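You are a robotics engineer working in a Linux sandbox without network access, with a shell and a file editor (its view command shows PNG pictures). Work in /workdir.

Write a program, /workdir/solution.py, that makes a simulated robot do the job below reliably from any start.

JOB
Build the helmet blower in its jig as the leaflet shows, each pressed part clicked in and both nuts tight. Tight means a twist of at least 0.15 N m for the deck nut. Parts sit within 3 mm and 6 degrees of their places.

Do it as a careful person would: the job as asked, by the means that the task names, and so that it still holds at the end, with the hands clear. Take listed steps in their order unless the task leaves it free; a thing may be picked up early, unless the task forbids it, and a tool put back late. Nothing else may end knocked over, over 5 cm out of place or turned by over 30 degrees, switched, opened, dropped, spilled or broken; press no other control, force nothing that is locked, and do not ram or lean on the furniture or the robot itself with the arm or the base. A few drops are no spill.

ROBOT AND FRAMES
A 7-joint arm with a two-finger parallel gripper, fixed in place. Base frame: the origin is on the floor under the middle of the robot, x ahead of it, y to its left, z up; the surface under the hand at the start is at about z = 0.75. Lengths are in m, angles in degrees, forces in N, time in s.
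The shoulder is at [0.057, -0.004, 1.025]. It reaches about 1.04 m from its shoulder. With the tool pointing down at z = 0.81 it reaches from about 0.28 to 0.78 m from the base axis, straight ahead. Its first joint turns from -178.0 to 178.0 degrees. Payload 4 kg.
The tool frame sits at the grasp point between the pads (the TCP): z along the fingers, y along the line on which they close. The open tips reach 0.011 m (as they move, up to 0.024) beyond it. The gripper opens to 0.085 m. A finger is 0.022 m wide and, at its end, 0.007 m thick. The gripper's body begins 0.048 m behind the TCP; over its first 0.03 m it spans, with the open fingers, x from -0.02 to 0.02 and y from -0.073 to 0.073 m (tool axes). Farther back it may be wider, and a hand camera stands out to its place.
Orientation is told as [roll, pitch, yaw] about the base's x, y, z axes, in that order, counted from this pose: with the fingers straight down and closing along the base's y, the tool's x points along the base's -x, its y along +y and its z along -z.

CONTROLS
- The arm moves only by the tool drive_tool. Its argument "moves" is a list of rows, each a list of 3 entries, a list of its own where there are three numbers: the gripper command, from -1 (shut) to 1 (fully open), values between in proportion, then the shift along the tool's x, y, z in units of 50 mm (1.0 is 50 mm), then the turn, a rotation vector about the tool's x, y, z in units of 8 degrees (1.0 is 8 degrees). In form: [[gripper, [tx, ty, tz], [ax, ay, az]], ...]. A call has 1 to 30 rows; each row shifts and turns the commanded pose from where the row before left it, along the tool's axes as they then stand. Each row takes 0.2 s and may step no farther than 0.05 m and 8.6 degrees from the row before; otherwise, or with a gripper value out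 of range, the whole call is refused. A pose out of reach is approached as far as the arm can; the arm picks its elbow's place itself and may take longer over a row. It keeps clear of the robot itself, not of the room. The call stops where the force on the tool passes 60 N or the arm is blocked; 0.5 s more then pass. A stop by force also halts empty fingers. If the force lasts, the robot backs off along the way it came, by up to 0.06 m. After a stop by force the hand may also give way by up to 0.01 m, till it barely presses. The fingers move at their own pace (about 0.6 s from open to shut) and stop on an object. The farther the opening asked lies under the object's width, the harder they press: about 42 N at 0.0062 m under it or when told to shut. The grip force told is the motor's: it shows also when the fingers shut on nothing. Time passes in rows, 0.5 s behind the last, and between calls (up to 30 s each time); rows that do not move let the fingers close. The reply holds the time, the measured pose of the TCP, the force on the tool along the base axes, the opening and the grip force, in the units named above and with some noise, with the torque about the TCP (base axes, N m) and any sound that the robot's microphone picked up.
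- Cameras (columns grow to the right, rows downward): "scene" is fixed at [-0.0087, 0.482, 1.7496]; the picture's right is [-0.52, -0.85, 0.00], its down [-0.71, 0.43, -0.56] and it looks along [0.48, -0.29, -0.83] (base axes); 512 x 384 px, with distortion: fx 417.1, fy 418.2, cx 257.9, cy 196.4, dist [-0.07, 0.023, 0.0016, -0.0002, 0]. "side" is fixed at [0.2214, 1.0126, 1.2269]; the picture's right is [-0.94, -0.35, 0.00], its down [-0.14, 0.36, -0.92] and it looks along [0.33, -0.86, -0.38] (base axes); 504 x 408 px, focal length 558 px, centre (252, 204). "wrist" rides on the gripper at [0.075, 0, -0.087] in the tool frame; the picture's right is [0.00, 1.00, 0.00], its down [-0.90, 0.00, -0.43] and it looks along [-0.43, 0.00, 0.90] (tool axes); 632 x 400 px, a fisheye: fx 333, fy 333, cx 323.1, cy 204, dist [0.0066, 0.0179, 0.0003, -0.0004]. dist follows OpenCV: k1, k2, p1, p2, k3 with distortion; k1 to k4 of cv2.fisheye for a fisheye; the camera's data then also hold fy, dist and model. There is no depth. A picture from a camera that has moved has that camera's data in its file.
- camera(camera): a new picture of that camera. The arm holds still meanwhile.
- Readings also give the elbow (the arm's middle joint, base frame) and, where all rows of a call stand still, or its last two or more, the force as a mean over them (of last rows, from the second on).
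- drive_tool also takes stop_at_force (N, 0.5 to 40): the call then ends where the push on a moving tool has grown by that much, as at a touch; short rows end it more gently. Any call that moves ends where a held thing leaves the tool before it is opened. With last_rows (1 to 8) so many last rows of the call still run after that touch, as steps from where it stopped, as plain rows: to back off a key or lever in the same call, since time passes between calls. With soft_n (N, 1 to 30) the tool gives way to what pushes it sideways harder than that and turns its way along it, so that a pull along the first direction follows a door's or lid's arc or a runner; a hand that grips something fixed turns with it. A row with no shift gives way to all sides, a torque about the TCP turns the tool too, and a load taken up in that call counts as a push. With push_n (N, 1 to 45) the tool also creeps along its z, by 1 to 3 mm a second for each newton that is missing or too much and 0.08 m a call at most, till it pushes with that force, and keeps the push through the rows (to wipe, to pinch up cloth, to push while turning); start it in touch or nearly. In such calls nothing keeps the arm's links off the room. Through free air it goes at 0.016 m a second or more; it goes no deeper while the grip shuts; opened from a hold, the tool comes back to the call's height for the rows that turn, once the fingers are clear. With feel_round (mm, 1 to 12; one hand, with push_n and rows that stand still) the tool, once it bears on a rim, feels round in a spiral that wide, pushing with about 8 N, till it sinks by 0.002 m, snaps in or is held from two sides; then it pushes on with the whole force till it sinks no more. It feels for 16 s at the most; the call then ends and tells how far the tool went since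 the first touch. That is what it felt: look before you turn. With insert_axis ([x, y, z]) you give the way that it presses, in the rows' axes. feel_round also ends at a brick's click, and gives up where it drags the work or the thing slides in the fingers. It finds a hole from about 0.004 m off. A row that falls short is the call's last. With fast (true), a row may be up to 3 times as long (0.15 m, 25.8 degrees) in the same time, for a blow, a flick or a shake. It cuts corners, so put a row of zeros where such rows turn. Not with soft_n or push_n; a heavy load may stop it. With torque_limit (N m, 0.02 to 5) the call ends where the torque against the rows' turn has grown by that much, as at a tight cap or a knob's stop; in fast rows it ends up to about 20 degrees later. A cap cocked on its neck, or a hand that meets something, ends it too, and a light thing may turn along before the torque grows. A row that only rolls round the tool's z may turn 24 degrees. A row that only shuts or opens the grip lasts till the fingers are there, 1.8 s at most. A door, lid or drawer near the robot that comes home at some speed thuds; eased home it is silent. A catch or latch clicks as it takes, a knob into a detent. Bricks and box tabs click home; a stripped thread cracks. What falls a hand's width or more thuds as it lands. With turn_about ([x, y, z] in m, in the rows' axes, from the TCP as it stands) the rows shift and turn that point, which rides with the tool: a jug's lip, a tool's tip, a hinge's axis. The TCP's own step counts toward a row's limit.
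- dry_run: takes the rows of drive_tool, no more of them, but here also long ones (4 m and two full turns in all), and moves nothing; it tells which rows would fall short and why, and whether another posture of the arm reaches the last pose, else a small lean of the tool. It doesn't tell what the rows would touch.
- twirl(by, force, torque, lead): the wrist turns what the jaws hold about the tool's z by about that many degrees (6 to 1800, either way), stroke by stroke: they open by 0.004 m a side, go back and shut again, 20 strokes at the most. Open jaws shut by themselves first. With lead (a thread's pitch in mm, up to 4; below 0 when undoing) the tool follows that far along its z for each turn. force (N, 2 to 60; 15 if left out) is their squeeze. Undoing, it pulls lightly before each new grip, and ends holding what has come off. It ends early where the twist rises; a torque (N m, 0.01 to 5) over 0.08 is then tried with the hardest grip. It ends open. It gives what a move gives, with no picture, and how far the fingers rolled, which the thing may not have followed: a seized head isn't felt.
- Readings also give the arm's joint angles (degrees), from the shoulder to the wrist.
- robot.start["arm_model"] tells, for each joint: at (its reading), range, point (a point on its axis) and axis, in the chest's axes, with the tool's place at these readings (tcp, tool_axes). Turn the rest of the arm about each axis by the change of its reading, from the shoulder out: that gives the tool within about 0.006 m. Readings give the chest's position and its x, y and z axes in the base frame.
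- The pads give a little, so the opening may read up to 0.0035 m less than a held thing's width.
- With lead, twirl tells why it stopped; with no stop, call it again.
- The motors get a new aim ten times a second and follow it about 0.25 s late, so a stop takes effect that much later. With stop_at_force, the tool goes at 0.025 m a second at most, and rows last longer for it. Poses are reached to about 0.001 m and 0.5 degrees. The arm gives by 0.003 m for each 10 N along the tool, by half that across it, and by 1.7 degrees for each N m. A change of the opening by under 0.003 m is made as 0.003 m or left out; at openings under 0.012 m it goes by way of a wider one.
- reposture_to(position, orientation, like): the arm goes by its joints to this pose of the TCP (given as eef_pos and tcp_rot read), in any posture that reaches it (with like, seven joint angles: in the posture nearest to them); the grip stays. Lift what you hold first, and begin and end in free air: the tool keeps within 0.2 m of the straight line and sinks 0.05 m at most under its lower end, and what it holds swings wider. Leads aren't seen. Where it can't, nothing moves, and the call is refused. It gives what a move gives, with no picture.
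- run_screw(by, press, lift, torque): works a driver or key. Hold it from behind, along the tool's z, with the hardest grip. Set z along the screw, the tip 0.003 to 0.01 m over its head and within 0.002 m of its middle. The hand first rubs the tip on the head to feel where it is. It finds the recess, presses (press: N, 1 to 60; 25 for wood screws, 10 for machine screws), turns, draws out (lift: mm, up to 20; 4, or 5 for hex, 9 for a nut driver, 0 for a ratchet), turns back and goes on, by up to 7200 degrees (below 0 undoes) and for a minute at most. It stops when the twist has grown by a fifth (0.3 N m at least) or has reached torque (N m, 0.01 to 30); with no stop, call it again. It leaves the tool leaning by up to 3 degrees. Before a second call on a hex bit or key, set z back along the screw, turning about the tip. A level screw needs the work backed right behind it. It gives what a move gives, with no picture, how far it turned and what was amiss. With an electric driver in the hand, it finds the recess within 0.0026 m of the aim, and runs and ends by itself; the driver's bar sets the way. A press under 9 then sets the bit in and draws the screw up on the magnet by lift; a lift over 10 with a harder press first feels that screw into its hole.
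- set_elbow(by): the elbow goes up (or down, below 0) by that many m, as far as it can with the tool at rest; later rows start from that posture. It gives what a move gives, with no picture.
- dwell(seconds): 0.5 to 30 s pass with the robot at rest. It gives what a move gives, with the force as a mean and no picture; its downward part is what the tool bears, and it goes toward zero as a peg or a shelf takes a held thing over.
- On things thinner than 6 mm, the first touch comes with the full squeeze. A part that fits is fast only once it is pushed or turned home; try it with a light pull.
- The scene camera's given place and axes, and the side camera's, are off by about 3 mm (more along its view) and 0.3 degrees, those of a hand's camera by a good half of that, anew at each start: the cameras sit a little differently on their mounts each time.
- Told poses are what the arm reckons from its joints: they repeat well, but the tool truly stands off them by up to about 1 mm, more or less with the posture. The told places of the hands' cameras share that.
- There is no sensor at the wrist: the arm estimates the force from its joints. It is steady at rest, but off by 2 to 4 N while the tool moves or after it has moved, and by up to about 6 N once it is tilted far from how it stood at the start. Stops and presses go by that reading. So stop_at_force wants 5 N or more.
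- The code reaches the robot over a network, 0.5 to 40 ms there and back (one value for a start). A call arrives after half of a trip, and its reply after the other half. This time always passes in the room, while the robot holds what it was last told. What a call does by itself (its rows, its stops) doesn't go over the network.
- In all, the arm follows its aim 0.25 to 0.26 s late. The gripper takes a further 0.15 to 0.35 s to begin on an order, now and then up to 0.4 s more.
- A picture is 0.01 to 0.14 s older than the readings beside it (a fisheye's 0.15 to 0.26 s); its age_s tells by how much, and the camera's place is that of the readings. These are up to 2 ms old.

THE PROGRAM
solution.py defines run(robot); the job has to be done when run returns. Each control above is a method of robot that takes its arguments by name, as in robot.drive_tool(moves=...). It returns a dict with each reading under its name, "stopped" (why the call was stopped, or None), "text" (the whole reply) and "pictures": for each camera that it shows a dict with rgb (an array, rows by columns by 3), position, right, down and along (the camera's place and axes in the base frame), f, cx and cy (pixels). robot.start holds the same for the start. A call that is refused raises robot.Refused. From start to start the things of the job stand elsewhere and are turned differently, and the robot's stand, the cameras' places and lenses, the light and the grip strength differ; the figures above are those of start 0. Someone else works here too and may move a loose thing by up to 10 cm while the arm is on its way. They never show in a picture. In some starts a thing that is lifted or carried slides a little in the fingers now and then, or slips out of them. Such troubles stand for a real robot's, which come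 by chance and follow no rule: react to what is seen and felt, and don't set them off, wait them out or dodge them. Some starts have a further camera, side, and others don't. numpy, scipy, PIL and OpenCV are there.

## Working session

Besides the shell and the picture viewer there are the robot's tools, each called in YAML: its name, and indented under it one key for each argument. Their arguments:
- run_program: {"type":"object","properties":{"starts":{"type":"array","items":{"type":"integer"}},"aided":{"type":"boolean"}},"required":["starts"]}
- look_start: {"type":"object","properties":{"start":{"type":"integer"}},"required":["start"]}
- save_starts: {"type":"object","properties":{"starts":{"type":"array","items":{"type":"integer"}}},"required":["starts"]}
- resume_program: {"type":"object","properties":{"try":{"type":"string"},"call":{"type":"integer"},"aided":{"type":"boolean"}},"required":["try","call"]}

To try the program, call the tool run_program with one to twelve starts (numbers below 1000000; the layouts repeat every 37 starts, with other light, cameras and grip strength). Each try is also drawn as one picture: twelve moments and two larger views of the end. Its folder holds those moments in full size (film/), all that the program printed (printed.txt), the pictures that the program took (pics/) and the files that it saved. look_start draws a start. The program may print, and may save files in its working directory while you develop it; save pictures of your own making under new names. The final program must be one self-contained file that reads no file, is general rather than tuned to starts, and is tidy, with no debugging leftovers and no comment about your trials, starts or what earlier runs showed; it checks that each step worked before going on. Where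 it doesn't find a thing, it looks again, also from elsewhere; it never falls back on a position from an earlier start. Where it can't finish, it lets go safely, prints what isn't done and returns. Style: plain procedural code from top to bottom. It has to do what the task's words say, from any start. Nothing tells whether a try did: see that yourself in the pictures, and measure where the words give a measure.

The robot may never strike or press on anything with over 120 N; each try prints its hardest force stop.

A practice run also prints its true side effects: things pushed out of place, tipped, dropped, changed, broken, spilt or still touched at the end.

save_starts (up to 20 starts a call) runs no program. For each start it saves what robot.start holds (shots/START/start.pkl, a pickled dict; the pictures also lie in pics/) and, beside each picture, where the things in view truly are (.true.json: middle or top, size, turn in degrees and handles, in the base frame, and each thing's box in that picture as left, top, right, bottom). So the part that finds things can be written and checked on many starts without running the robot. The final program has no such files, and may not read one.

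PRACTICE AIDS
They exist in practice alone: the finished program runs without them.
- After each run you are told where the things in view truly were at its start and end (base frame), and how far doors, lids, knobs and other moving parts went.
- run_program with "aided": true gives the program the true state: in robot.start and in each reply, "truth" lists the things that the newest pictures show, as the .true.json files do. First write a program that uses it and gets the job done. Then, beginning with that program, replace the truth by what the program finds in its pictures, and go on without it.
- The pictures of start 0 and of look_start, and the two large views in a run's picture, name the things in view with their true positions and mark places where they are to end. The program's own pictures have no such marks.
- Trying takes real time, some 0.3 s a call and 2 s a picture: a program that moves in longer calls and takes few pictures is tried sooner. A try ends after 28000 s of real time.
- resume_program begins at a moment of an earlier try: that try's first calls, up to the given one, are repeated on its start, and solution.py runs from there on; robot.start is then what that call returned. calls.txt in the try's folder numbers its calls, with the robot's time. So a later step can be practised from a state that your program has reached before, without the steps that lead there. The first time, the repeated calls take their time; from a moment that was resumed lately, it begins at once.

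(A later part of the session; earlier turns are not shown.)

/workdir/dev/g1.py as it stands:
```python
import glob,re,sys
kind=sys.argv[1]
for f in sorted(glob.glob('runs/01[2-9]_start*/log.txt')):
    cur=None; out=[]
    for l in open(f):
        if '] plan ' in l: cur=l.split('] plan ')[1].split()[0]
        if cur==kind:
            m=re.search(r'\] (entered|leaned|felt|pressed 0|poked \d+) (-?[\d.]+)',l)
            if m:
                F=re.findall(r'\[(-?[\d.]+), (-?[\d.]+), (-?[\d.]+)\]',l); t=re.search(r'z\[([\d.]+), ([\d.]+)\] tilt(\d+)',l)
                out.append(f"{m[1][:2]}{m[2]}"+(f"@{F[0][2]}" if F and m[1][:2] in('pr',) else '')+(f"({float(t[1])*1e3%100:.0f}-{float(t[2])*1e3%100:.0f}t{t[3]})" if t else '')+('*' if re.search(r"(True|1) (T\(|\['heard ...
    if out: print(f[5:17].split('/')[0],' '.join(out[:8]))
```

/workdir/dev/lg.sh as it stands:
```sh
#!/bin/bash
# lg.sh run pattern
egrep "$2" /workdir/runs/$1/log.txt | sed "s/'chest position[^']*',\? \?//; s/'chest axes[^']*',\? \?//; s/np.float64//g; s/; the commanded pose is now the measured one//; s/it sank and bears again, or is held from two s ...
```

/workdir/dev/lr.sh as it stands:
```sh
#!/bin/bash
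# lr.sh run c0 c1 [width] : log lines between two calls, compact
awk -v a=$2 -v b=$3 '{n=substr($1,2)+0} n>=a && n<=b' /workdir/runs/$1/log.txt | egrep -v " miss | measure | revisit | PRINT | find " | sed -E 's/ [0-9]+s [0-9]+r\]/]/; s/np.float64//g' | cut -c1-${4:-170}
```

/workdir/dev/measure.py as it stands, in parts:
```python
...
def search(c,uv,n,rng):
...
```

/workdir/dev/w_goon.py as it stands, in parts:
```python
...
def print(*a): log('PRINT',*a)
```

run_program:
  starts: [184,192,195,196,199,200,201,202,203,205,206,214]
  aided: true

```text
start 184: the program ran to its end; ended at 1173 s after 653 calls; force stops 0; side effects: none; picture: runs/022_start184/film.png
truly, at the start (base frame, m): air filter middle [0.476, -0.184, 0.78], turned 92.0 degrees; air filter middle [0.562, -0.26, 0.78], turned -90.0 degrees; blower deck middle [0.502, 0.112, 0.785], turned -157.0 degrees; heater ring middle [0.562, -0.32, 0.771], turned -90.0 degrees; fan motor middle [0.488, -0.235, 0.771], turned 77.0 degrees; fan middle [0.467, -0.302, 0.767], turned 68.0 degrees; thermal cutout middle [0.477, -0.365, 0.77], turned -90.0 degrees; timer middle [0.469, -0.515, 0.766], turned -103.0 degrees; deck nut middle [0.479, 0.342, 0.762], turned 175.0 degrees; deck nut middle [0.437, 0.366, 0.76], turned 50.0 degrees; air duct middle [0.562, -0.4, 0.801], turned -90.0 degrees; nozzle guard middle [0.562, -0.485, 0.774], turned -90.0 degrees; timer wheel middle [0.443, -0.461, 0.763], turned -175.0 degrees; liner prop middle [0.53, 0.255, 0.798], turned -90.0 degrees; liner prop middle [0.58, 0.255, 0.798], turned -90.0 degrees; liner prop middle [0.53, 0.31, 0.798], turned -90.0 degrees
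truly, at the end (base frame, m): air filter middle [0.522, -0.151, 0.784], turned 90.0 degrees; air filter middle [0.523, -0.009, 0.784], turned -90.0 degrees; blower deck middle [0.523, -0.079, 0.803], turned -90.0 degrees; heater ring middle [0.523, -0.079, 0.833], turned -60.0 degrees; fan motor middle [0.523, -0.08, 0.781], turned -179.0 degrees; fan middle [0.523, -0.079, 0.802], turned 94.0 degrees; thermal cutout middle [0.479, -0.05, 0.774], turned -90.0 degrees; timer middle [0.479, -0.109, 0.795], turned -90.0 degrees; deck nut middle [0.523, -0.028, 0.824], turned 97.0 degrees; deck nut middle [0.522, -0.132, 0.824], turned -113.0 degrees; air duct middle [0.523, -0.079, 0.863], turned -60.0 degrees; nozzle guard middle [0.523, -0.079, 0.918], turned -60.0 degrees; timer wheel middle [0.479, -0.109, 0.826], turned -114.0 degrees; liner prop middle [0.57, -0.149, 0.861], turned -135.0 degrees; liner prop middle [0.476, -0.15, 0.861], turned -135.0 degrees; liner prop middle [0.569, -0.009, 0.861], turned -120.0 degrees

start 192: the program ran to its end; ended at 1482 s after 829 calls; force stops 0; side effects: none; picture: runs/022_start192/film.png
truly, at the start (base frame, m): air filter middle [0.387, -0.479, 0.78], turned -135.0 degrees; air filter middle [0.355, -0.51, 0.78], turned -135.0 degrees; blower deck middle [0.605, -0.204, 0.785], turned -135.0 degrees; heater ring middle [0.306, -0.541, 0.771], turned 75.0 degrees; fan motor middle [0.301, -0.411, 0.771], turned -53.0 degrees; fan middle [0.272, -0.478, 0.767], turned -135.0 degrees; thermal cutout middle [0.352, -0.431, 0.763], turned -110.0 degrees; timer middle [0.089, -0.62, 0.765], turned 108.0 degrees; deck nut middle [0.697, 0.02, 0.756], turned -31.0 degrees; deck nut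 middle [0.383, -0.163, 0.756], turned 176.0 degrees; air duct middle [0.204, -0.549, 0.784], turned -11.0 degrees; nozzle guard middle [0.208, -0.697, 0.774], turned 135.0 degrees; timer wheel middle [0.148, -0.646, 0.763], turned 3.0 degrees; liner prop middle [0.697, -0.124, 0.798], turned -135.0 degrees; liner prop middle [0.732, -0.159, 0.798], turned -135.0 degrees; liner prop middle [0.735, -0.085, 0.798], turned -135.0 degrees
truly, at the end (base frame, m): air filter middle [0.404, -0.405, 0.784], turned -136.0 degrees; air filter middle [0.506, -0.305, 0.784], turned 45.0 degrees; blower deck middle [0.455, -0.354, 0.803], turned -136.0 degrees; heater ring middle [0.455, -0.354, 0.833], turned 89.0 degrees; fan motor middle [0.455, -0.355, 0.781], turned -151.0 degrees; fan middle [0.454, -0.355, 0.802], turned -121.0 degrees; thermal cutout middle [0.445, -0.302, 0.774], turned -137.0 degrees; timer middle [0.402, -0.345, 0.794], turned -135.0 degrees; deck nut middle [0.492, -0.318, 0.824], turned 18.0 degrees; deck nut middle [0.418, -0.391, 0.824], turned 109.0 degrees; air duct middle [0.455, -0.354, 0.863], turned 10.0 degrees; nozzle guard middle [0.455, -0.354, 0.918], turned -180.0 degrees; timer wheel middle [0.402, -0.345, 0.826], turned 32.0 degrees; liner prop middle [0.438, -0.436, 0.861], turned -166.0 degrees; liner prop middle [0.372, -0.369, 0.861], turned -166.0 degrees; liner prop middle [0.538, -0.338, 0.861], turned -166.0 degrees

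start 195: the program ran to its end; ended at 1719 s after 942 calls; force stops 0; side effects: none; picture: runs/022_start195/film.png
truly, at the start (base frame, m): air filter middle [0.423, -0.623, 0.756], turned -27.0 degrees; air filter middle [0.284, -0.652, 0.78], turned -135.0 degrees; blower deck middle [0.534, -0.346, 0.785], turned -135.0 degrees; heater ring middle [0.274, -0.699, 0.771], turned 50.0 degrees; fan motor middle [0.253, -0.564, 0.777], turned -135.0 degrees; fan middle [0.201, -0.619, 0.767], turned -135.0 degrees; thermal cutout middle [0.162, -0.706, 0.763], turned -31.0 degrees; timer middle [0.03, -0.719, 0.766], turned -150.0 degrees; deck nut middle [0.47, -0.277, 0.756], turned -164.0 degrees; deck nut middle [0.6, -0.211, 0.762], turned 104.0 degrees; air duct middle [0.221, -0.733, 0.784], turned 40.0 degrees; nozzle guard middle [0.136, -0.769, 0.774], turned -50.0 degrees; timer wheel middle [0.115, -0.698, 0.763], turned -54.0 degrees; liner prop middle [0.626, -0.265, 0.798], turned -135.0 degrees; liner prop middle [0.661, -0.3, 0.798], turned -135.0 degrees; liner prop middle [0.665, -0.226, 0.798], turned -135.0 degrees
truly, at the end (base frame, m): air filter middle [0.433, -0.447, 0.784], turned -135.0 degrees; air filter middle [0.333, -0.548, 0.784], turned -135.0 degrees; blower deck middle [0.384, -0.498, 0.803], turned -135.0 degrees; heater ring middle [0.383, -0.498, 0.833], turned 71.0 degrees; fan motor middle [0.384, -0.498, 0.781], turned -102.0 degrees; fan middle [0.383, -0.498, 0.802], turned -119.0 degrees; thermal cutout middle [0.374, -0.445, 0.774], turned 45.0 degrees; timer middle [0.331, -0.488, 0.795], turned 45.0 degrees; deck nut middle [0.347, -0.534, 0.824], turned 156.0 degrees; deck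 nut middle [0.42, -0.461, 0.824], turned 37.0 degrees; air duct middle [0.384, -0.498, 0.863], turned -121.0 degrees; nozzle guard middle [0.384, -0.498, 0.918], turned -45.0 degrees; timer wheel middle [0.331, -0.488, 0.826], turned -10.0 degrees; liner prop middle [0.367, -0.581, 0.861], turned -164.0 degrees; liner prop middle [0.301, -0.514, 0.861], turned -162.0 degrees; liner prop middle [0.466, -0.482, 0.861], turned -165.0 degrees

start 196: the program ran to its end; ended at 1425 s after 761 calls; force stops 0; side effects: none; picture: runs/022_start196/film.png
truly, at the start (base frame, m): air filter middle [0.544, -0.197, 0.78], turned 88.0 degrees; air filter middle [0.562, -0.26, 0.78], turned -90.0 degrees; blower deck middle [0.522, 0.133, 0.785], turned -90.0 degrees; heater ring middle [0.562, -0.32, 0.771], turned -90.0 degrees; fan motor middle [0.481, -0.209, 0.771], turned 7.0 degrees; fan middle [0.48, -0.296, 0.767], turned -90.0 degrees; thermal cutout middle [0.477, -0.365, 0.77], turned -90.0 degrees; timer middle [0.461, -0.463, 0.766], turned 25.0 degrees; deck nut middle [0.427, 0.255, 0.756], turned 179.0 degrees; deck nut middle [0.471, 0.357, 0.762], turned 14.0 degrees; air duct middle [0.534, -0.389, 0.784], turned 173.0 degrees; nozzle guard middle [0.521, -0.478, 0.774], turned -179.0 degrees; timer wheel middle [0.462, -0.515, 0.763], turned -123.0 degrees; liner prop middle [0.53, 0.255, 0.798], turned -90.0 degrees; liner prop middle [0.58, 0.255, 0.798], turned -90.0 degrees; liner prop middle [0.53, 0.31, 0.798], turned -90.0 degrees
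truly, at the end (base frame, m): air filter middle [0.522, -0.151, 0.784], turned 90.0 degrees; air filter middle [0.523, -0.009, 0.784], turned -90.0 degrees; blower deck middle [0.522, -0.08, 0.803], turned -90.0 degrees; heater ring middle [0.521, -0.08, 0.833], turned -75.0 degrees; fan motor middle [0.522, -0.08, 0.781], turned -177.0 degrees; fan middle [0.522, -0.081, 0.802], turned -74.0 degrees; thermal cutout middle [0.478, -0.05, 0.774], turned -90.0 degrees; timer middle [0.478, -0.11, 0.795], turned 90.0 degrees; deck nut middle [0.522, -0.132, 0.824], turned 132.0 degrees; deck nut middle [0.523, -0.028, 0.824], turned -71.0 degrees; air duct middle [0.522, -0.08, 0.863], turned 30.0 degrees; nozzle guard middle [0.522, -0.08, 0.918], turned 165.0 degrees; timer wheel middle [0.478, -0.109, 0.826], turned -64.0 degrees; liner prop middle [0.568, -0.15, 0.861], turned -137.0 degrees; liner prop middle [0.474, -0.149, 0.861], turned -135.0 degrees; liner prop middle [0.569, -0.01, 0.861], turned -120.0 degrees

start 199: the program ran to its end; ended at 1312 s after 684 calls; force stops 0; side effects: none; picture: runs/022_start199/film.png
truly, at the start (base frame, m): air filter middle [0.562, -0.065, 0.78], turned -90.0 degrees; air filter middle [0.562, -0.11, 0.78], turned -90.0 degrees; blower deck middle [0.522, 0.283, 0.785], turned -90.0 degrees; heater ring middle [0.562, -0.17, 0.771], turned -90.0 degrees; fan motor middle [0.477, -0.07, 0.777], turned -90.0 degrees; fan middle [0.459, -0.126, 0.767], turned -179.0 degrees; thermal cutout middle [0.456, -0.23, 0.763], turned 116.0 degrees; timer middle [0.492, -0.35, 0.766], turned -173.0 degrees; deck nut middle [0.451, 0.521, 0.759], turned -60.0 degrees; deck nut middle [0.427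, 0.351, 0.756], turned 162.0 degrees; air duct middle [0.562, -0.25, 0.801], turned -90.0 degrees; nozzle guard middle [0.562, -0.335, 0.774], turned -90.0 degrees; timer wheel middle [0.444, -0.318, 0.763], turned 138.0 degrees; liner prop middle [0.53, 0.405, 0.798], turned -90.0 degrees; liner prop middle [0.58, 0.405, 0.798], turned -90.0 degrees; liner prop middle [0.53, 0.46, 0.798], turned -90.0 degrees
truly, at the end (base frame, m): air filter middle [0.522, 0.0, 0.784], turned -90.0 degrees; air filter middle [0.523, 0.142, 0.784], turned 90.0 degrees; blower deck middle [0.522, 0.071, 0.803], turned -90.0 degrees; heater ring middle [0.522, 0.072, 0.833], turned -30.0 degrees; fan motor middle [0.523, 0.071, 0.781], turned -91.0 degrees; fan middle [0.522, 0.07, 0.802], turned -150.0 degrees; thermal cutout middle [0.479, 0.101, 0.774], turned 91.0 degrees; timer middle [0.478, 0.041, 0.795], turned -90.0 degrees; deck nut middle [0.523, 0.123, 0.824], turned -115.0 degrees; deck nut middle [0.522, 0.019, 0.824], turned 139.0 degrees; air duct middle [0.522, 0.071, 0.863], turned -46.0 degrees; nozzle guard middle [0.522, 0.071, 0.918], turned -45.0 degrees; timer wheel middle [0.477, 0.041, 0.826], turned -176.0 degrees; liner prop middle [0.546, -0.049, 0.764], turned -93.0 degrees; liner prop middle [0.58, 0.405, 0.798], turned -90.0 degrees; liner prop middle [0.53, 0.46, 0.798], turned -90.0 degrees

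start 200: the program ran to its end; ended at 1584 s after 865 calls; force stops 0; side effects: none; picture: runs/022_start200/film.png
truly, at the start (base frame, m): air filter middle [0.352, -0.514, 0.78], turned -135.0 degrees; air filter middle [0.32, -0.546, 0.78], turned -135.0 degrees; blower deck middle [0.496, -0.186, 0.785], turned -79.0 degrees; heater ring middle [0.267, -0.589, 0.771], turned 42.0 degrees; fan motor middle [0.288, -0.457, 0.777], turned -135.0 degrees; fan middle [0.237, -0.513, 0.767], turned -135.0 degrees; thermal cutout middle [0.186, -0.546, 0.763], turned -7.0 degrees; timer middle [0.146, -0.599, 0.79], turned -135.0 degrees; deck nut middle [0.691, -0.025, 0.756], turned -81.0 degrees; deck nut middle [0.752, -0.106, 0.762], turned -62.0 degrees; air duct middle [0.207, -0.638, 0.784], turned 134.0 degrees; nozzle guard middle [0.097, -0.698, 0.773], turned -47.0 degrees; timer wheel middle [0.098, -0.614, 0.763], turned -104.0 degrees; liner prop middle [0.661, -0.159, 0.798], turned -135.0 degrees; liner prop middle [0.697, -0.194, 0.798], turned -135.0 degrees; liner prop middle [0.7, -0.12, 0.798], turned -135.0 degrees
truly, at the end (base frame, m): air filter middle [0.369, -0.44, 0.784], turned -135.0 degrees; air filter middle [0.47, -0.34, 0.784], turned 45.0 degrees; blower deck middle [0.419, -0.389, 0.803], turned -135.0 degrees; heater ring middle [0.419, -0.389, 0.833], turned 118.0 degrees; fan motor middle [0.419, -0.39, 0.781], turned -151.0 degrees; fan middle [0.419, -0.391, 0.802], turned -105.0 degrees; thermal cutout middle [0.41, -0.338, 0.774], turned 45.0 degrees; timer middle [0.367, -0.38, 0.794], turned -135.0 degrees; deck nut middle [0.382, -0.427, 0.824], turned 139.0 degrees; deck nut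 middle [0.456, -0.354, 0.824], turned -79.0 degrees; air duct middle [0.419, -0.389, 0.863], turned 76.0 degrees; nozzle guard middle [0.419, -0.389, 0.918], turned 30.0 degrees; timer wheel middle [0.367, -0.38, 0.826], turned -65.0 degrees; liner prop middle [0.403, -0.472, 0.861], turned 179.0 degrees; liner prop middle [0.337, -0.405, 0.861], turned 179.0 degrees; liner prop middle [0.502, -0.373, 0.861], turned -166.0 degrees

start 201: the program ran to its end; ended at 1114 s after 627 calls; force stops 0; side effects: none; picture: runs/022_start201/film.png
truly, at the start (base frame, m): air filter middle [0.562, -0.065, 0.78], turned -90.0 degrees; air filter middle [0.562, -0.11, 0.78], turned -90.0 degrees; blower deck middle [0.503, 0.286, 0.785], turned -26.0 degrees; heater ring middle [0.591, -0.174, 0.771], turned -93.0 degrees; fan motor middle [0.477, -0.07, 0.777], turned -90.0 degrees; fan middle [0.48, -0.146, 0.767], turned -90.0 degrees; thermal cutout middle [0.477, -0.215, 0.77], turned -90.0 degrees; timer middle [0.477, -0.27, 0.79], turned -90.0 degrees; deck nut middle [0.469, 0.521, 0.756], turned -140.0 degrees; deck nut middle [0.585, 0.518, 0.759], turned -66.0 degrees; air duct middle [0.562, -0.25, 0.801], turned -90.0 degrees; nozzle guard middle [0.562, -0.335, 0.774], turned -90.0 degrees; timer wheel middle [0.463, -0.347, 0.763], turned -138.0 degrees; liner prop middle [0.53, 0.405, 0.798], turned -90.0 degrees; liner prop middle [0.58, 0.405, 0.798], turned -90.0 degrees; liner prop middle [0.53, 0.46, 0.798], turned -90.0 degrees
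truly, at the end (base frame, m): air filter middle [0.522, -0.001, 0.784], turned 90.0 degrees; air filter middle [0.523, 0.141, 0.784], turned 90.0 degrees; blower deck middle [0.521, 0.071, 0.803], turned -90.0 degrees; heater ring middle [0.521, 0.072, 0.833], turned -92.0 degrees; fan motor middle [0.522, 0.07, 0.781], turned -46.0 degrees; fan middle [0.523, 0.07, 0.802], turned -61.0 degrees; thermal cutout middle [0.479, 0.101, 0.774], turned -90.0 degrees; timer middle [0.478, 0.041, 0.794], turned -90.0 degrees; deck nut middle [0.522, 0.018, 0.824], turned 170.0 degrees; deck nut middle [0.523, 0.122, 0.824], turned -85.0 degrees; air duct middle [0.521, 0.071, 0.863], turned -46.0 degrees; nozzle guard middle [0.521, 0.071, 0.918], turned -45.0 degrees; timer wheel middle [0.478, 0.041, 0.826], turned -94.0 degrees; liner prop middle [0.568, 0.001, 0.861], turned -135.0 degrees; liner prop middle [0.474, 0.002, 0.861], turned -119.0 degrees; liner prop middle [0.569, 0.141, 0.861], turned -120.0 degrees

start 202: the program ran to its end; ended at 488 s after 353 calls; force stops 0; side effects: blower timer is still touched; picture: runs/022_start202/film.png
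truly, at the start (base frame, m): air filter middle [0.316, -0.62, 0.78], turned -135.0 degrees; air filter middle [0.284, -0.652, 0.78], turned -135.0 degrees; blower deck middle [0.511, -0.361, 0.785], turned 137.0 degrees; heater ring middle [0.242, -0.694, 0.771], turned -135.0 degrees; fan motor middle [0.253, -0.564, 0.777], turned -135.0 degrees; fan middle [0.21, -0.608, 0.767], turned 117.0 degrees; thermal cutout middle [0.171, -0.649, 0.763], turned 137.0 degrees; timer middle [0.034, -0.733, 0.767], turned -11.0 degrees; deck nut middle [0.599, -0.149, 0.759], turned 147.0 degrees; deck nut middle [0.668, -0.169, 0.762], turned 50.0 degrees; air duct middle [0.185, -0.751, 0.801], turned -135.0 degrees; nozzle guard middle [0.125, -0.811, 0.774], turned -135.0 degrees; timer wheel middle [0.131, -0.711, 0.763], turned -75.0 degrees; liner prop middle [0.626, -0.265, 0.798], turned -135.0 degrees; liner prop middle [0.661, -0.3, 0.798], turned -135.0 degrees; liner prop middle [0.665, -0.226, 0.798], turned -135.0 degrees
truly, at the end (base frame, m): air filter middle [0.333, -0.548, 0.784], turned -135.0 degrees; air filter middle [0.433, -0.447, 0.784], turned -135.0 degrees; blower deck middle [0.511, -0.361, 0.785], turned 137.0 degrees; heater ring middle [0.242, -0.694, 0.771], turned -135.0 degrees; fan motor middle [0.383, -0.497, 0.781], turned -120.0 degrees; fan middle [0.383, -0.496, 0.802], turned 131.0 degrees; thermal cutout middle [0.171, -0.649, 0.763], turned 137.0 degrees; timer middle [0.054, -0.505, 0.835], turned 60.0 degrees; deck nut middle [0.599, -0.149, 0.759], turned 147.0 degrees; deck nut middle [0.668, -0.169, 0.762], turned 50.0 degrees; air duct middle [0.185, -0.751, 0.801], turned -135.0 degrees; nozzle guard middle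 [0.125, -0.811, 0.774], turned -135.0 degrees; timer wheel middle [0.131, -0.711, 0.763], turned -75.0 degrees; liner prop middle [0.626, -0.265, 0.798], turned -135.0 degrees; liner prop middle [0.661, -0.3, 0.798], turned -135.0 degrees; liner prop middle [0.665, -0.226, 0.798], turned -135.0 degrees

start 203: the program ran to its end; ended at 1282 s after 689 calls; force stops 0; side effects: none; picture: runs/022_start203/film.png
truly, at the start (base frame, m): air filter middle [0.562, -0.215, 0.78], turned -90.0 degrees; air filter middle [0.562, -0.26, 0.78], turned -90.0 degrees; blower deck middle [0.445, 0.135, 0.785], turned -11.0 degrees; heater ring middle [0.562, -0.32, 0.771], turned -90.0 degrees; fan motor middle [0.477, -0.22, 0.777], turned -90.0 degrees; fan middle [0.459, -0.297, 0.767], turned 175.0 degrees; thermal cutout middle [0.496, -0.357, 0.763], turned -137.0 degrees; timer middle [0.423, -0.523, 0.762], turned -40.0 degrees; deck nut middle [0.486, 0.276, 0.762], turned 8.0 degrees; deck nut middle [0.442, 0.293, 0.762], turned 113.0 degrees; air duct middle [0.562, -0.4, 0.801], turned -90.0 degrees; nozzle guard middle [0.551, -0.529, 0.773], turned 34.0 degrees; timer wheel middle [0.481, -0.503, 0.763], turned 126.0 degrees; liner prop middle [0.53, 0.255, 0.798], turned -90.0 degrees; liner prop middle [0.58, 0.255, 0.798], turned -90.0 degrees; liner prop middle [0.53, 0.31, 0.798], turned -90.0 degrees
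truly, at the end (base frame, m): air filter middle [0.521, -0.151, 0.784], turned -91.0 degrees; air filter middle [0.522, -0.009, 0.784], turned -91.0 degrees; blower deck middle [0.521, -0.079, 0.803], turned -91.0 degrees; heater ring middle [0.521, -0.079, 0.833], turned -61.0 degrees; fan motor middle [0.522, -0.08, 0.781], turned -90.0 degrees; fan middle [0.521, -0.08, 0.802], turned -163.0 degrees; thermal cutout middle [0.478, -0.049, 0.774], turned -91.0 degrees; timer middle [0.478, -0.109, 0.795], turned 90.0 degrees; deck nut middle [0.523, -0.028, 0.824], turned -163.0 degrees; air duct middle [0.521, -0.079, 0.863], turned -60.0 degrees; nozzle guard middle [0.521, -0.079, 0.918], turned 120.0 degrees; timer wheel middle [0.478, -0.109, 0.826], turned 170.0 degrees; liner prop middle [0.568, -0.15, 0.861], turned -136.0 degrees; liner prop middle [0.474, -0.149, 0.861], turned -136.0 degrees; liner prop middle [0.569, -0.01, 0.861], turned -122.0 degrees; liner prop middle [0.475, -0.009, 0.861], turned -121.0 degrees

start 205: the program ran to its end; ended at 1235 s after 693 calls; force stops 0; side effects: none; picture: runs/022_start205/film.png
truly, at the start (base frame, m): air filter middle [0.562, -0.065, 0.78], turned -90.0 degrees; air filter middle [0.562, -0.11, 0.78], turned -90.0 degrees; blower deck middle [0.522, 0.283, 0.785], turned -90.0 degrees; heater ring middle [0.585, -0.172, 0.771], turned -54.0 degrees; fan motor middle [0.49, -0.048, 0.771], turned 75.0 degrees; fan middle [0.464, -0.151, 0.767], turned -75.0 degrees; thermal cutout middle [0.477, -0.215, 0.77], turned -90.0 degrees; timer middle [0.436, -0.051, 0.766], turned -71.0 degrees; deck nut middle [0.564, 0.507, 0.762], turned -87.0 degrees; deck nut middle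 [0.451, 0.443, 0.762], turned 35.0 degrees; air duct middle [0.562, -0.25, 0.801], turned -90.0 degrees; nozzle guard middle [0.548, -0.342, 0.774], turned -137.0 degrees; timer wheel middle [0.47, -0.286, 0.763], turned 146.0 degrees; liner prop middle [0.53, 0.405, 0.798], turned -90.0 degrees; liner prop middle [0.58, 0.405, 0.798], turned -90.0 degrees; liner prop middle [0.53, 0.46, 0.798], turned -90.0 degrees
truly, at the end (base frame, m): air filter middle [0.522, -0.001, 0.784], turned -90.0 degrees; air filter middle [0.523, 0.141, 0.784], turned 90.0 degrees; blower deck middle [0.522, 0.07, 0.803], turned -90.0 degrees; heater ring middle [0.523, 0.07, 0.833], turned 23.0 degrees; fan motor middle [0.522, 0.07, 0.781], turned 101.0 degrees; fan middle [0.523, 0.07, 0.802], turned -45.0 degrees; thermal cutout middle [0.479, 0.1, 0.774], turned -90.0 degrees; timer middle [0.479, 0.04, 0.795], turned -91.0 degrees; deck nut middle [0.523, 0.122, 0.824], turned -108.0 degrees; deck nut middle [0.522, 0.018, 0.824], turned 49.0 degrees; air duct middle [0.522, 0.07, 0.863], turned -44.0 degrees; nozzle guard middle [0.522, 0.07, 0.918], turned -90.0 degrees; timer wheel middle [0.479, 0.041, 0.826], turned -168.0 degrees; liner prop middle [0.569, 0.0, 0.861], turned -135.0 degrees; liner prop middle [0.475, 0.001, 0.861], turned -120.0 degrees; liner prop middle [0.57, 0.14, 0.861], turned -120.0 degrees

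start 206: the program ran to its end; ended at 1358 s after 768 calls; force stops 0; side effects: none; picture: runs/022_start206/film.png
truly, at the start (base frame, m): air filter middle [0.281, -0.585, 0.78], turned -135.0 degrees; air filter middle [0.249, -0.617, 0.78], turned -135.0 degrees; blower deck middle [0.473, -0.212, 0.785], turned 44.0 degrees; heater ring middle [0.207, -0.659, 0.771], turned -135.0 degrees; fan motor middle [0.224, -0.505, 0.771], turned -149.0 degrees; fan middle [0.156, -0.583, 0.767], turned 145.0 degrees; thermal cutout middle [0.096, -0.653, 0.763], turned -21.0 degrees; timer middle [0.07, -0.616, 0.766], turned -109.0 degrees; deck nut middle [0.504, -0.438, 0.756], turned 123.0 degrees; deck nut middle [0.613, -0.108, 0.762], turned 59.0 degrees; air duct middle [0.15, -0.716, 0.801], turned -135.0 degrees; nozzle guard middle [0.077, -0.804, 0.774], turned -72.0 degrees; timer wheel middle [0.019, -0.721, 0.763], turned -54.0 degrees; liner prop middle [0.59, -0.23, 0.798], turned -135.0 degrees; liner prop middle [0.626, -0.265, 0.798], turned -135.0 degrees; liner prop middle [0.629, -0.191, 0.798], turned -135.0 degrees
truly, at the end (base frame, m): air filter middle [0.298, -0.512, 0.784], turned -135.0 degrees; air filter middle [0.398, -0.411, 0.784], turned -135.0 degrees; blower deck middle [0.348, -0.46, 0.803], turned -135.0 degrees; heater ring middle [0.348, -0.461, 0.833], turned -102.0 degrees; fan motor middle [0.348, -0.462, 0.781], turned 90.0 degrees; fan middle [0.348, -0.461, 0.802], turned 167.0 degrees; thermal cutout middle [0.339, -0.409, 0.774], turned 45.0 degrees; timer middle [0.296, -0.451, 0.794], turned -135.0 degrees; deck nut middle [0.385, -0.425, 0.824], turned 57.0 degrees; deck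 nut middle [0.312, -0.498, 0.824], turned -27.0 degrees; air duct middle [0.348, -0.46, 0.863], turned -105.0 degrees; nozzle guard middle [0.348, -0.46, 0.918], turned -44.0 degrees; timer wheel middle [0.296, -0.451, 0.826], turned -9.0 degrees; liner prop middle [0.332, -0.543, 0.861], turned -166.0 degrees; liner prop middle [0.266, -0.477, 0.861], turned -165.0 degrees; liner prop middle [0.431, -0.444, 0.861], turned -165.0 degrees

start 214: the program ran to its end; ended at 1809 s after 960 calls; force stops 0; side effects: none; picture: runs/022_start214/film.png
truly, at the start (base frame, m): air filter middle [0.214, -0.708, 0.78], turned -134.0 degrees; air filter middle [0.284, -0.652, 0.78], turned -135.0 degrees; blower deck middle [0.463, -0.278, 0.785], turned 100.0 degrees; heater ring middle [0.235, -0.663, 0.771], turned 129.0 degrees; fan motor middle [0.489, -0.557, 0.765], turned -120.0 degrees; fan middle [0.236, -0.565, 0.767], turned -62.0 degrees; thermal cutout middle [0.193, -0.631, 0.763], turned -141.0 degrees; timer middle [0.098, -0.683, 0.766], turned -141.0 degrees; deck nut middle [0.566, -0.381, 0.762], turned 16.0 degrees; deck nut middle [0.52, -0.45, 0.762], turned -1.0 degrees; air duct middle [0.173, -0.749, 0.784], turned 60.0 degrees; nozzle guard middle [0.057, -0.812, 0.772], turned -25.0 degrees; timer wheel middle [0.047, -0.698, 0.757], turned -166.0 degrees; liner prop middle [0.626, -0.265, 0.798], turned -135.0 degrees; liner prop middle [0.661, -0.3, 0.798], turned -135.0 degrees; liner prop middle [0.665, -0.226, 0.798], turned -135.0 degrees
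truly, at the end (base frame, m): air filter middle [0.434, -0.447, 0.784], turned -135.0 degrees; air filter middle [0.333, -0.547, 0.784], turned -135.0 degrees; blower deck middle [0.383, -0.496, 0.803], turned -135.0 degrees; heater ring middle [0.383, -0.497, 0.833], turned 143.0 degrees; fan motor middle [0.384, -0.497, 0.781], turned -138.0 degrees; fan middle [0.384, -0.498, 0.802], turned -53.0 degrees; thermal cutout middle [0.374, -0.445, 0.774], turned 45.0 degrees; timer middle [0.331, -0.487, 0.794], turned -135.0 degrees; deck nut middle [0.347, -0.534, 0.824], turned -26.0 degrees; deck nut middle [0.42, -0.46, 0.824], turned -76.0 degrees; air duct middle [0.383, -0.496, 0.863], turned -70.0 degrees; nozzle guard middle [0.383, -0.496, 0.918], turned 45.0 degrees; timer wheel middle [0.331, -0.487, 0.826], turned 179.0 degrees; liner prop middle [0.367, -0.579, 0.861], turned -164.0 degrees; liner prop middle [0.301, -0.512, 0.861], turned -165.0 degrees; liner prop middle [0.466, -0.481, 0.861], turned -164.0 degrees
```

```bash
cd /workdir; for r in runs/022_*; do echo == $r; dev/lg.sh ${r#runs/} "JUDGED|TROUBLE|STUCK|Error|FINISHED|PRINT (Not|The|Stop)|MISSED" 170 | sed -E 's/ [0-9]+s [0-9]+r\]/]/'; done
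```

```text
== runs/022_start184
[651] PRINT The blower is built.
[651] FINISHED []
== runs/022_start192
[261] TROUBLE the cutout is taken to be upside down, as there was no click None
[676] JUDGED upright 0.96 T(1.3,0.5,-0.5 z[0.819, 0.909] tilt0 yaw10.0)
[829] PRINT The blower is built.
[829] FINISHED []
== runs/022_start195
[49] TROUBLE the motor did not come up stopped in row 3: the held thing left the tool
[73] TROUBLE the motor is no longer where it was None
[237] TROUBLE the timer is no longer where it was None
[248] TROUBLE the timer is no longer where it was None
[289] TROUBLE the duct is no longer where it was None
[305] TROUBLE the duct is no longer where it was None
[397] TROUBLE the arm did not get where it was sent stopped in row 4: the held thing left the tool
[771] JUDGED upright 1.37 T(0.5,-1.8,-0.2 z[0.819, 0.909] tilt0 yaw-121.0)
[942] PRINT The blower is built.
[942] FINISHED []
== runs/022_start196
[481] MISSED duct 0.25 (310.5,-32.8,27.6 yaw92.3 tilt89.5) T(-0.4,13.9,-0.7 z[0.747, 0.822] tilt90 yaw-87.0)
[612] JUDGED upright 1.06 T(3.4,-1.2,0.0 z[0.819, 0.909] tilt0 yaw30.0)
[761] PRINT The blower is built.
[761] FINISHED []
== runs/022_start199
[268] TROUBLE the arm did not get where it was sent stopped in row 4: the held thing left the tool
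[646] TROUBLE the prop 1 does not sit right None
[678] PRINT Stopped: the prop 1 can not be gripped where it is
[678] STUCK the prop 1 can not be gripped where it is
[683] PRINT Not done: prop 1, prop 2, prop 3, prop 4
[683] FINISHED ['prop 1', 'prop 2', 'prop 3', 'prop 4']
== runs/022_start200
[577] JUDGED inverted -0.04 T(0.7,-0.2,-0.1 z[0.819, 0.909] tilt180 yaw6.0)
[698] JUDGED upright 1.06 T(0.7,-0.8,0.0 z[0.819, 0.909] tilt0 yaw77.0)
[865] PRINT The blower is built.
[865] FINISHED []
== runs/022_start201
[627] PRINT The blower is built.
[627] FINISHED []
== runs/022_start202
[105] TROUBLE the fingers met something on the way down to the right filter stopped in row 5: the force on the tool changed by as much as was asked; the command
[170] TROUBLE the arm did not get where it was sent None
[178] TROUBLE the arm did not get where it was sent None
[186] TROUBLE the arm did not get where it was sent None
[194] TROUBLE the arm did not get where it was sent None
[202] TROUBLE the arm did not get where it was sent None
[210] TROUBLE the arm did not get where it was sent None
[218] TROUBLE the arm did not get where it was sent None
[226] TROUBLE the arm did not get where it was sent None
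[234] TROUBLE the arm did not get where it was sent None
[242] TROUBLE the arm did not get where it was sent None
[250] TROUBLE the arm did not get where it was sent None
[258] TROUBLE the arm did not get where it was sent None
[266] TROUBLE the arm did not get where it was sent None
[274] TROUBLE the arm did not get where it was sent None
[282] TROUBLE the arm did not get where it was sent None
[290] TROUBLE the arm did not get where it was sent None
[298] TROUBLE the arm did not get where it was sent None
[306] TROUBLE the arm did not get where it was sent None
[314] TROUBLE the arm did not get where it was sent None
[322] TROUBLE the arm did not get where it was sent None
[322] PRINT Stopped: the timer could not be fitted
[322] STUCK the timer could not be fitted
[353] PRINT Not done: timer, cutout, deck, right nut, left nut, timer wheel, heater ring, duct, guard, prop 1, prop 2, prop 3, prop 4
[353] FINISHED ['timer', 'cutout', 'deck', 'right nut', 'left nut', 'timer wheel', 'heater ring', 'duct', 'guard', 'prop 1', 'prop 2', 'prop 3', 'prop 4']
== runs/022_start203
[359] TROUBLE the arm did not get where it was sent stopped in row 13: the held thing left the tool
[689] PRINT The blower is built.
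[689] FINISHED []
== runs/022_start205
[693] PRINT The blower is built.
[693] FINISHED []
== runs/022_start206
[237] TROUBLE the cutout is taken to be upside down, as there was no click None
[768] PRINT The blower is built.
[768] FINISHED []
== runs/022_start214
[281] TROUBLE the cutout is taken to be upside down, as there was no click None
[734] JUDGED inverted -0.04 T(-0.8,-0.0,-1.6 z[0.819, 0.909] tilt180 yaw-142.0)
[960] PRINT The blower is built.
[960] FINISHED []
```

```bash
cd /workdir; dev/lr.sh 022_start202 150 190 220; sed -n 163,180p runs/022_start202/calls_full.txt | cut -c1-330
```

```text
[150] entered 11.9 of 12.0 [0.2 -0.4 -11.9 -0.1 0.0 -0.0] [-1.5, 0.9, 2.8] 0 T(0.9,1.7,-0.3 z[0.772, 0.82] tilt0 yaw-135.0)
[152] leaned 11.9 [-1.4, 0.8, 2.8] 0
[153] felt -0.4 [2.3 0.9 0.4 -0.3 -0.1 -0.1] ['chest axes: [[1.0, 0.0, 0.0], [0.0, 1.0, 0.0], [0.0, 0.0, 1.0]]', 'stopped in row 2: it sank and bears again, or is held from two sides; the commanded pose is now the measur
[154] pressed 0 -0.6 [2.3 0.6 0.6 -0.3 -0.1 -0.1] [-3.4, 1.9, 9.4] 0 T(0.7,1.0,-0.8 z[0.76, 0.808] tilt0 yaw-135.0)
[157] CHECKPOINT timer peakMB 240
[162] inspect timer 0.43 (417.7,-79.8,12.6 yaw-148.2 tilt98.9) moved [-1.5 1.4 39.0 2.2 179.8 -0.4] T(7.8,30.1,-4.0 z[0.75, 0.784] tilt82 yaw-11.0)
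[162] plan timer bench c3.4 w22 tipz13.3 m5/5 lean52/48 wrist-15/59 to(240.0,-230.0,-6.0 yaw14.9 tilt0.0)
[164] hover 0.41 [-1.3 -0.6 -2.0 0.1 -0.3 0.0] T(8.9,27.7,-4.0 z[0.75, 0.784] tilt82 yaw-11.0)
[167] grip 22.1 of 22.0 26.7 [0.3 -0.1 -0.1 -0.2 0.1 0.2]
[170] TROUBLE the arm did not get where it was sent None
[178] TROUBLE the arm did not get where it was sent None
[186] TROUBLE the arm did not get where it was sent None
163 drive_tool {'moves': 23} 284.6 [0.0372, -0.7027, 0.8176] [-18.7, 49.7, 64.3] [-0.5, 1.7, 2.2] [-0.09, -0.14, -0.2] 0.032 0.1 [-108.7, 54.4, -25.7, 103.6, -22.9, -30.9, 22.0] | mean force: [-0.42, 1.62, 2.14]
164 camera {'camera': 'wrist'}  | taken
165 drive_tool {'moves': 1} 285.5 [0.0384, -0.7058, 0.8129] [-18.7, 49.7, 64.3] [-0.8, 2.2, 2.7] [-0.02, -0.13, -0.15] 0.032 0.0 [-108.4, 55.2, -25.5, 103.0, -22.7, -31.1, 21.9] | 
166 drive_tool {'moves': 8, 'stop_at_force': 8} 287.6 [0.0389, -0.7055, 0.7812] [-18.7, 49.6, 63.8] [-1.8, 0.8, 3.1] [0.15, -0.16, 0.04] 0.032 0.0 [-108.0, 59.3, -25.4, 102.5, -20.5, -34.5, 20.5] | 
167 drive_tool {'moves': 3} 289.1 [0.0387, -0.7055, 0.7814] [-18.7, 49.6, 63.8] [-2.3, 0.8, 3.3] [0.14, -0.17, 0.02] 0.0221 26.7 [-108.0, 59.3, -25.4, 102.5, -20.5, -34.5, 20.5] | mean force: [-2.05, 0.8, 3.18]
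168 drive_tool {'moves': 3} 290.2 [0.0387, -0.7054, 0.802] [-18.7, 49.6, 63.8] [-0.3, 0.5, 3.2] [0.2, -0.02, -0.22] 0.0221 26.2 [-107.7, 56.4, -24.8, 102.9, -22.0, -32.3, 20.7] | 
169 drive_tool {'moves': 25} 295.8 [0.0704, -0.5139, 0.8069] [-0.1, -49.0, 150.1] [3.2, 5.6, 24.0] [0.13, 0.94, 0.15] 0.0221 26.7 [-55.9, 74.8, 45.4, 51.8, -5.4, 94.4, 56.1] | mean force: [3.17, 5.92, 23.53]
170 drive_tool {'moves': 2} 296.8 [0.0703, -0.514, 0.8068] [0.0, -49.0, 150.0] [3.1, 5.4, 24.0] [0.12, 0.95, 0.14] 0.0221 26.1 [-55.8, 74.8, 45.4, 51.8, -5.4, 94.4, 56.1] | mean force: [3.14, 5.45, 23.96]
171 drive_tool {'moves': 3} 297.9 [0.0702, -0.5141, 0.8068] [0.0, -49.0, 150.0] [2.9, 5.1, 23.8] [0.11, 0.95, 0.15] 0.0221 26.5 [-55.8, 74.8, 45.4, 51.8, -5.4, 94.3, 56.1] | mean force: [2.99, 5.22, 23.87]
172 drive_tool {'moves': 3} 299.0 [0.0689, -0.5116, 0.8222] [-0.4, -48.0, 150.4] [0.8, 4.5, -2.1] [-0.38, 0.54, 0.37] 0.0221 26.0 [-55.2, 72.8, 46.8, 53.8, -6.0, 93.9, 57.8] | 
173 drive_tool {'moves': 2} 299.9 [0.0687, -0.5117, 0.8218] [-0.3, -48.1, 150.4] [0.7, 4.6, -2.3] [-0.38, 0.56, 0.36] 0.0221 26.1 [-55.2, 72.9, 46.8, 53.8, -6.0, 93.9, 57.7] | mean force: [0.74, 4.51, -2.26]
174 drive_tool {'moves': 2} 300.8 [0.0702, -0.5143, 0.8363] [0.0, -48.9, 149.9] [0.5, 4.1, -3.9] [-0.15, 0.56, 0.14] 0.0221 27.2 [-55.4, 72.5, 47.1, 51.8, -5.2, 96.4, 57.8] | 
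175 drive_tool {'moves': 3} 301.9 [0.0704, -0.5144, 0.8366] [0.0, -48.9, 149.9] [0.6, 4.1, -3.7] [-0.17, 0.56, 0.15] 0.0221 26.0 [-55.4, 72.5, 47.1, 51.8, -5.2, 96.4, 57.8] | mean force: [0.62, 4.11, -3.68]
176 drive_tool {'moves': 3} 303.0 [0.0705, -0.5143, 0.867] [0.1, -48.8, 149.8] [0.5, 4.8, -2.3] [-0.33, 0.58, 0.27] 0.0221 26.7 [-55.4, 70.0, 47.4, 51.4, -3.8, 98.6, 59.0] | 
177 drive_tool {'moves': 4} 304.3 [0.07, -0.5136, 0.8047] [0.5, -49.0, 149.3] [3.7, 7.8, 24.6] [0.07, 0.8, 0.31] 0.0221 26.6 [-55.5, 75.3, 46.6, 51.9, -6.5, 94.3, 56.1] | mean force: [3.54, 8.49, 24.1]
178 drive_tool {'moves': 2} 305.2 [0.0699, -0.5138, 0.8047] [0.5, -49.0, 149.3] [3.4, 7.5, 24.4] [0.07, 0.79, 0.31] 0.0221 25.9 [-55.5, 75.3, 46.6, 51.9, -6.5, 94.2, 56.1] | mean force: [3.51, 7.72, 24.44]
179 drive_tool {'moves': 3} 306.4 [0.0698, -0.514, 0.8047] [0.6, -48.9, 149.2] [3.3, 7.3, 24.4] [0.02, 0.8, 0.32] 0.0221 26.4 [-55.5, 75.3, 46.6, 51.9, -6.5, 94.2, 56.1] | mean force: [3.36, 7.42, 24.34]
180 drive_tool {'moves': 3} 307.4 [0.0685, -0.5127, 0.821] [0.2, -48.0, 149.7] [-1.3, 3.9, -3.6] [-0.18, 0.36, 0.16] 0.0221 26.6 [-55.3, 72.9, 46.5, 53.6, -5.8, 93.8, 57.2] | 
```

```bash
cd /workdir; dev/lr.sh 022_start199 615 690 240; echo; dev/lr.sh 022_start203 345 400 200 | head -30; grep -a "poked 6" runs/022_start203/log.txt | cut -c1-200
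```

```text
[616] hover 0.64 [-0.3 0.2 -0.0 -0.0 0.0 0.0] T(0.5,1.7,1.0 z[0.756, 0.841] tilt0 yaw-90.0)
[619] grip 17.6 of 17.6 18.5 [-0.4 0.5 0.6 -0.3 0.2 -0.1]
[624] host 0.8 [-1.5 -0.5 0.0 -0.0 -0.0 -0.2] 0.43
[625] lined [-0.4 -0.2 -0.0 0.2 0.0 0.1] T(0.9,-0.3,0.1 z[0.832, 0.917] tilt0 yaw-151.0)
[626] entered 9.8 of 9.0 [0.1 -0.3 -9.8 0.2 0.0 0.1] [0.9, -2.1, 1.1] 0 T(1.3,-0.2,0.5 z[0.828, 0.913] tilt0 yaw-151.0)
[628] leaned 9.9 [0.7, -1.9, 1.3] 0
[629] felt 6.3 [0.5 2.5 -6.3 0.2 0.6 0.5] ['chest position: [-0.0002, -0.0001, 1.0249]', 'chest axes: [[1.0, 0.0, 0.0001], [0.0, 1.0, 0.0], [-0.0001, 0.0, 1.0]]'] 0 T(2.2,-1.0,-3.0 z[0.828, 0.913] tilt1 yaw-147.0)
[630] pressed 0 6.4 [1.1 2.8 -6.4 0.3 0.6 0.5] [0.5, -0.2, 16.0] 0 T(2.8,-0.3,-2.9 z[0.828, 0.913] tilt2 yaw-147.0)
[638] touched -23.3 [1.3, -1.8, -0.1]
[639] poked 28 -27.1 [0.4 0.7 27.1 -0.2 -0.1 -0.0] [1.4, -1.7, 0.4] False 0 [] T(21.0,47.7,96.7 z[0.753, 0.776] tilt89 yaw-93.0)
[643] touched -29.2 [0.5, -2.4, 1.4]
[644] poked 40 -32.1 [0.5 -0.0 32.1 -0.2 -0.1 -0.0] [0.7, -2.3, 1.3] False 0 [] T(21.0,47.7,96.7 z[0.753, 0.776] tilt89 yaw-93.0)
[646] TROUBLE the prop 1 does not sit right None
[660] inspect prop 1 0.17 (71.1,37.5,119.3 yaw150.0 tilt146.7) moved [4.4 -6.1 57.3 -16.6 145.8 -4.8] T(-2.9,32.4,75.9 z[0.753, 0.776] tilt89 yaw-93.0)
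[678] inspect prop 1 0.52 (117.0,66.5,8.7 yaw-87.2 tilt90.0) moved [-0.5 1.0 0.4 0.4 0.5 0.0] T(0.2,0.9,0.9 z[0.753, 0.776] tilt89 yaw-93.0)
[678] plan prop 1 None
[678] STUCK the prop 1 can not be gripped where it is
[683] FINISHED ['prop 1', 'prop 2', 'prop 3', 'prop 4']

[345] touched -0.6 [-2.0, -2.1, 2.3]
[346] poked 6 -0.6 [-0.1 0.1 0.6 -0.1 0.0 -0.1] [-4.0, -1.7, 9.2] False 0 [] T(0.9,0.3,0.2 z[0.818, 0.83] tilt0 yaw4.0)
[347] CHECKPOINT left nut peakMB 233
[352] inspect left nut 0.33 (-356.2,-37.0,0.0 yaw-0.1 tilt0.0) moved [0.0 -0.1 0.6 -0.7 -0.4 -0.1] T(0.4,1.3,0.3 z[0.756, 0.768] tilt0 yaw8.0)
[352] plan left nut seat c2.4 w22 tipz4.0 m5/5 lean0/0 wrist-3/-42
[354] hover 0.41 [0.5 0.2 -0.0 0.0 0.0 -0.0] T(0.6,0.8,0.3 z[0.756, 0.768] tilt0 yaw8.0)
[357] grip 20.3 of 22.0 39.1 [-0.5 0.2 -0.6 -0.0 -0.1 -0.1]
[359] TROUBLE the arm did not get where it was sent stopped in row 13: the held thing left the tool; the commanded pose is now the measured one
[381] inspect left nut 0.45 (-129.8,-9.1,0.0 yaw-0.0 tilt0.0) moved [-0.2 0.7 0.8 1.3 1.5 -0.0] T(0.6,0.8,0.2 z[0.756, 0.768] tilt0 yaw-49.0)
[381] plan left nut seat c2.4 w22 tipz4.0 m5/5 lean0/0 wrist53/-42
[383] hover 0.47 [0.3 0.4 -0.0 -0.0 0.0 0.0] T(1.0,0.4,0.2 z[0.756, 0.768] tilt0 yaw-49.0)
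[386] grip 20.3 of 22.0 38.7 [-0.1 -0.2 -0.1 0.3 0.1 0.1]
[391] host 0.63 [-0.8 -0.9 0.1 -0.0 -0.0 -0.4] 0.73
[392] lined [0.7 -0.3 0.0 0.2 -0.2 -0.1] T(0.6,-0.5,0.6 z[0.832, 0.844] tilt0 yaw-157.0)
[393] entered 9.8 of 8.3 [0.2 0.4 -9.8 0.1 -0.2 -0.1] [-0.7, -3.0, 1.9] 0 T(0.8,-0.6,0.1 z[0.828, 0.84] tilt0 yaw-157.0)
[395] leaned 9.8 [-0.4, -3.1, 1.9] 0
[396] felt 5.3 [1.7 1.3 -5.3 0.4 0.4 1.1] ['chest position: [0.0001, -0.0002, 1.0247]', 'chest axes: [[1.0, 0.0, 0.0001], [0.0, 1.0, 0.0001], [-0.0001, -0.0001, 1.0]]'] 0 T(1.4,-0.4,-0.4 z[0.824, 0.83
[346 644s 1083r] poked 6 -0.6 [-0.1 0.1 0.6 -0.1 0.0 -0.1] [-4.0, -1.7, 9.2] False 0 [] T(0.9,0.3,0.2 z[0.818, 0.83] tilt0 yaw4.0)
[475 903s 1519r] poked 6 -0.5 [-0.4 0.3 0.5 -0.2 0.1 0.0] [-4.1, -2.5, 9.3] False 0 [] T(-0.8,-0.1,0.2 z[0.818, 0.83] tilt0 yaw-163.0)
```

```bash
cd /workdir; sed -n 626,631p runs/022_start199/calls_full.txt | cut -c1-520;  sed -n 396p runs/022_start203/calls_full.txt | cut -c1-520; sed -i "s/runs\/01\[2-9\]_start/runs\/0[12][2-9]_start/" dev/g1.py; cat > dev/g2.py <<'E'
import glob,re,sys
kind=sys.argv[1]
for f in sorted(glob.glob('runs/01[56]_start*/log.txt')+glob.glob('runs/02[2-9]_start*/log.txt')):
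    cur=None; out=[]
    def flush():
        global out
        if out and (len(sys.argv)<3 or re.search(sys.argv[2],' '.join(out))): print(f[5:17].split('/')[0],' '.join(out[:8]))
        out=[]
    for l in open(f):
        if '] plan ' in l: flush(); cur=l.split('] plan ')[1]
        if cur and kind in cur[:14]:
            m=re.search(r'\] (entered|leaned|felt|pressed 0|poked \d+) (-?[\d.]+)',l)
            if m:
                F=re.findall(r'\[(-?[\d.]+), (-?[\d.]+), (-?[\d.]+)\]',l); t=re.search(r'T\([^ ]*,(-?[\d.]+) z\[([\d.]+), ([\d.]+)\] tilt(\d+)',l)
                out.append(f"{m[1][:2]}{m[2]}"+('S' if 'sank' in l else '')+(f"({float(t[2])*1e3%100:.0f} e{t[1]})" if t and m[1][:2] in('fe','pr') else '')+('*' if re.search(r"(True|1) (T\(|\['heard|\[\])",l) else ''))
    flush()
E
python3 dev/g2.py prop | awk '{$1=""; print}' | sed -E 's/ +/ /g' | cut -c1-90 | sort | awk 'NR%2==0' | column -c 200 | head -50
```

```text
626 drive_tool {'moves': 12, 'stop_at_force': 6} 1153.8 [0.5679, 0.0026, 0.9192] [-0.2, 0.2, 179.8] [0.9, -2.1, 1.1] [0.26, 0.2, 0.12] 0.0176 18.4 [0.8, 33.1, 1.2, 85.1, -0.9, 61.7, 0.4] | stopped in row 7: the force on the tool changed by as much as was asked; the commanded pose now lies on the row's line, as far along as the tool got
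627 drive_tool {'moves': 4} 1155.1 [0.5683, 0.0026, 0.9192] [-0.2, 0.3, 179.8] [-0.3, -2.2, 7.5] [0.24, 0.22, 0.11] 0.0176 18.9 [0.8, 33.1, 1.2, 85.1, -0.9, 61.5, 0.4] | mean force: [-0.31, -2.16, 7.49]
628 drive_tool {'moves': 4} 1156.5 [0.5678, 0.002, 0.9193] [-0.2, 0.1, 179.8] [0.7, -1.9, 1.3] [0.22, 0.15, 0.12] 0.0176 18.8 [0.7, 33.1, 1.2, 85.1, -0.9, 61.7, 0.5] | mean force: [0.81, -1.92, 1.68]
629 drive_tool {'moves': 2, 'push_n': 8, 'feel_round': 2.5, 'insert_axis': [-0.001745328365898309, 0.0034906460986589448, 0.9999923845803576]} 1173.6 [0.5683, -0.0002, 0.9157] [-0.2, 0.8, 179.4] [2.3, -0.1, 8.3] [-0.06, 0.28, 0.0] 0.0172 18.4 [0.5, 33.0, 1.2, 86.0, -1.0, 60.3, 0.5] | mean force: [0.88, -1.42, 7.55] ; the tool went since the first touch: [-0.0001, -0.0025, -0.0034]
630 drive_tool {'moves': 4} 1174.9 [0.5689, -0.0005, 0.9158] [-0.3, 0.8, 179.4] [0.5, -0.2, 16.0] [-0.05, 0.29, 0.02] 0.0176 18.1 [0.4, 33.1, 1.2, 85.9, -1.0, 60.2, 0.6] | mean force: [0.47, -0.12, 15.95]
631 drive_tool {'moves': 6} 1176.7 [0.5665, -0.0014, 0.9157] [-0.1, 0.3, 179.8] [3.0, -1.4, 0.3] [-0.07, 0.54, 0.03] 0.0176 18.5 [0.3, 33.1, 1.1, 85.8, -0.8, 60.8, 0.9] | mean force: [2.99, -1.31, 0.61]
396 drive_tool {'moves': 2, 'push_n': 8, 'feel_round': 2.5, 'insert_axis': [0.0017453283658983086, 0.0017453257076118663, 0.9999969538288952]} 754.2 [0.5221, -0.0283, 0.852] [-0.4, 0.5, 133.3] [1.0, -7.3, 9.1] [0.43, -0.43, 0.03] 0.0203 38.4 [13.8, 34.8, 26.2, 100.7, -19.6, 48.5, -25.3] | mean force: [-1.29, -2.44, 9.47] ; the tool went since the first touch: [-0.0001, -0.0017, -0.0045]bash: column: command not found
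```

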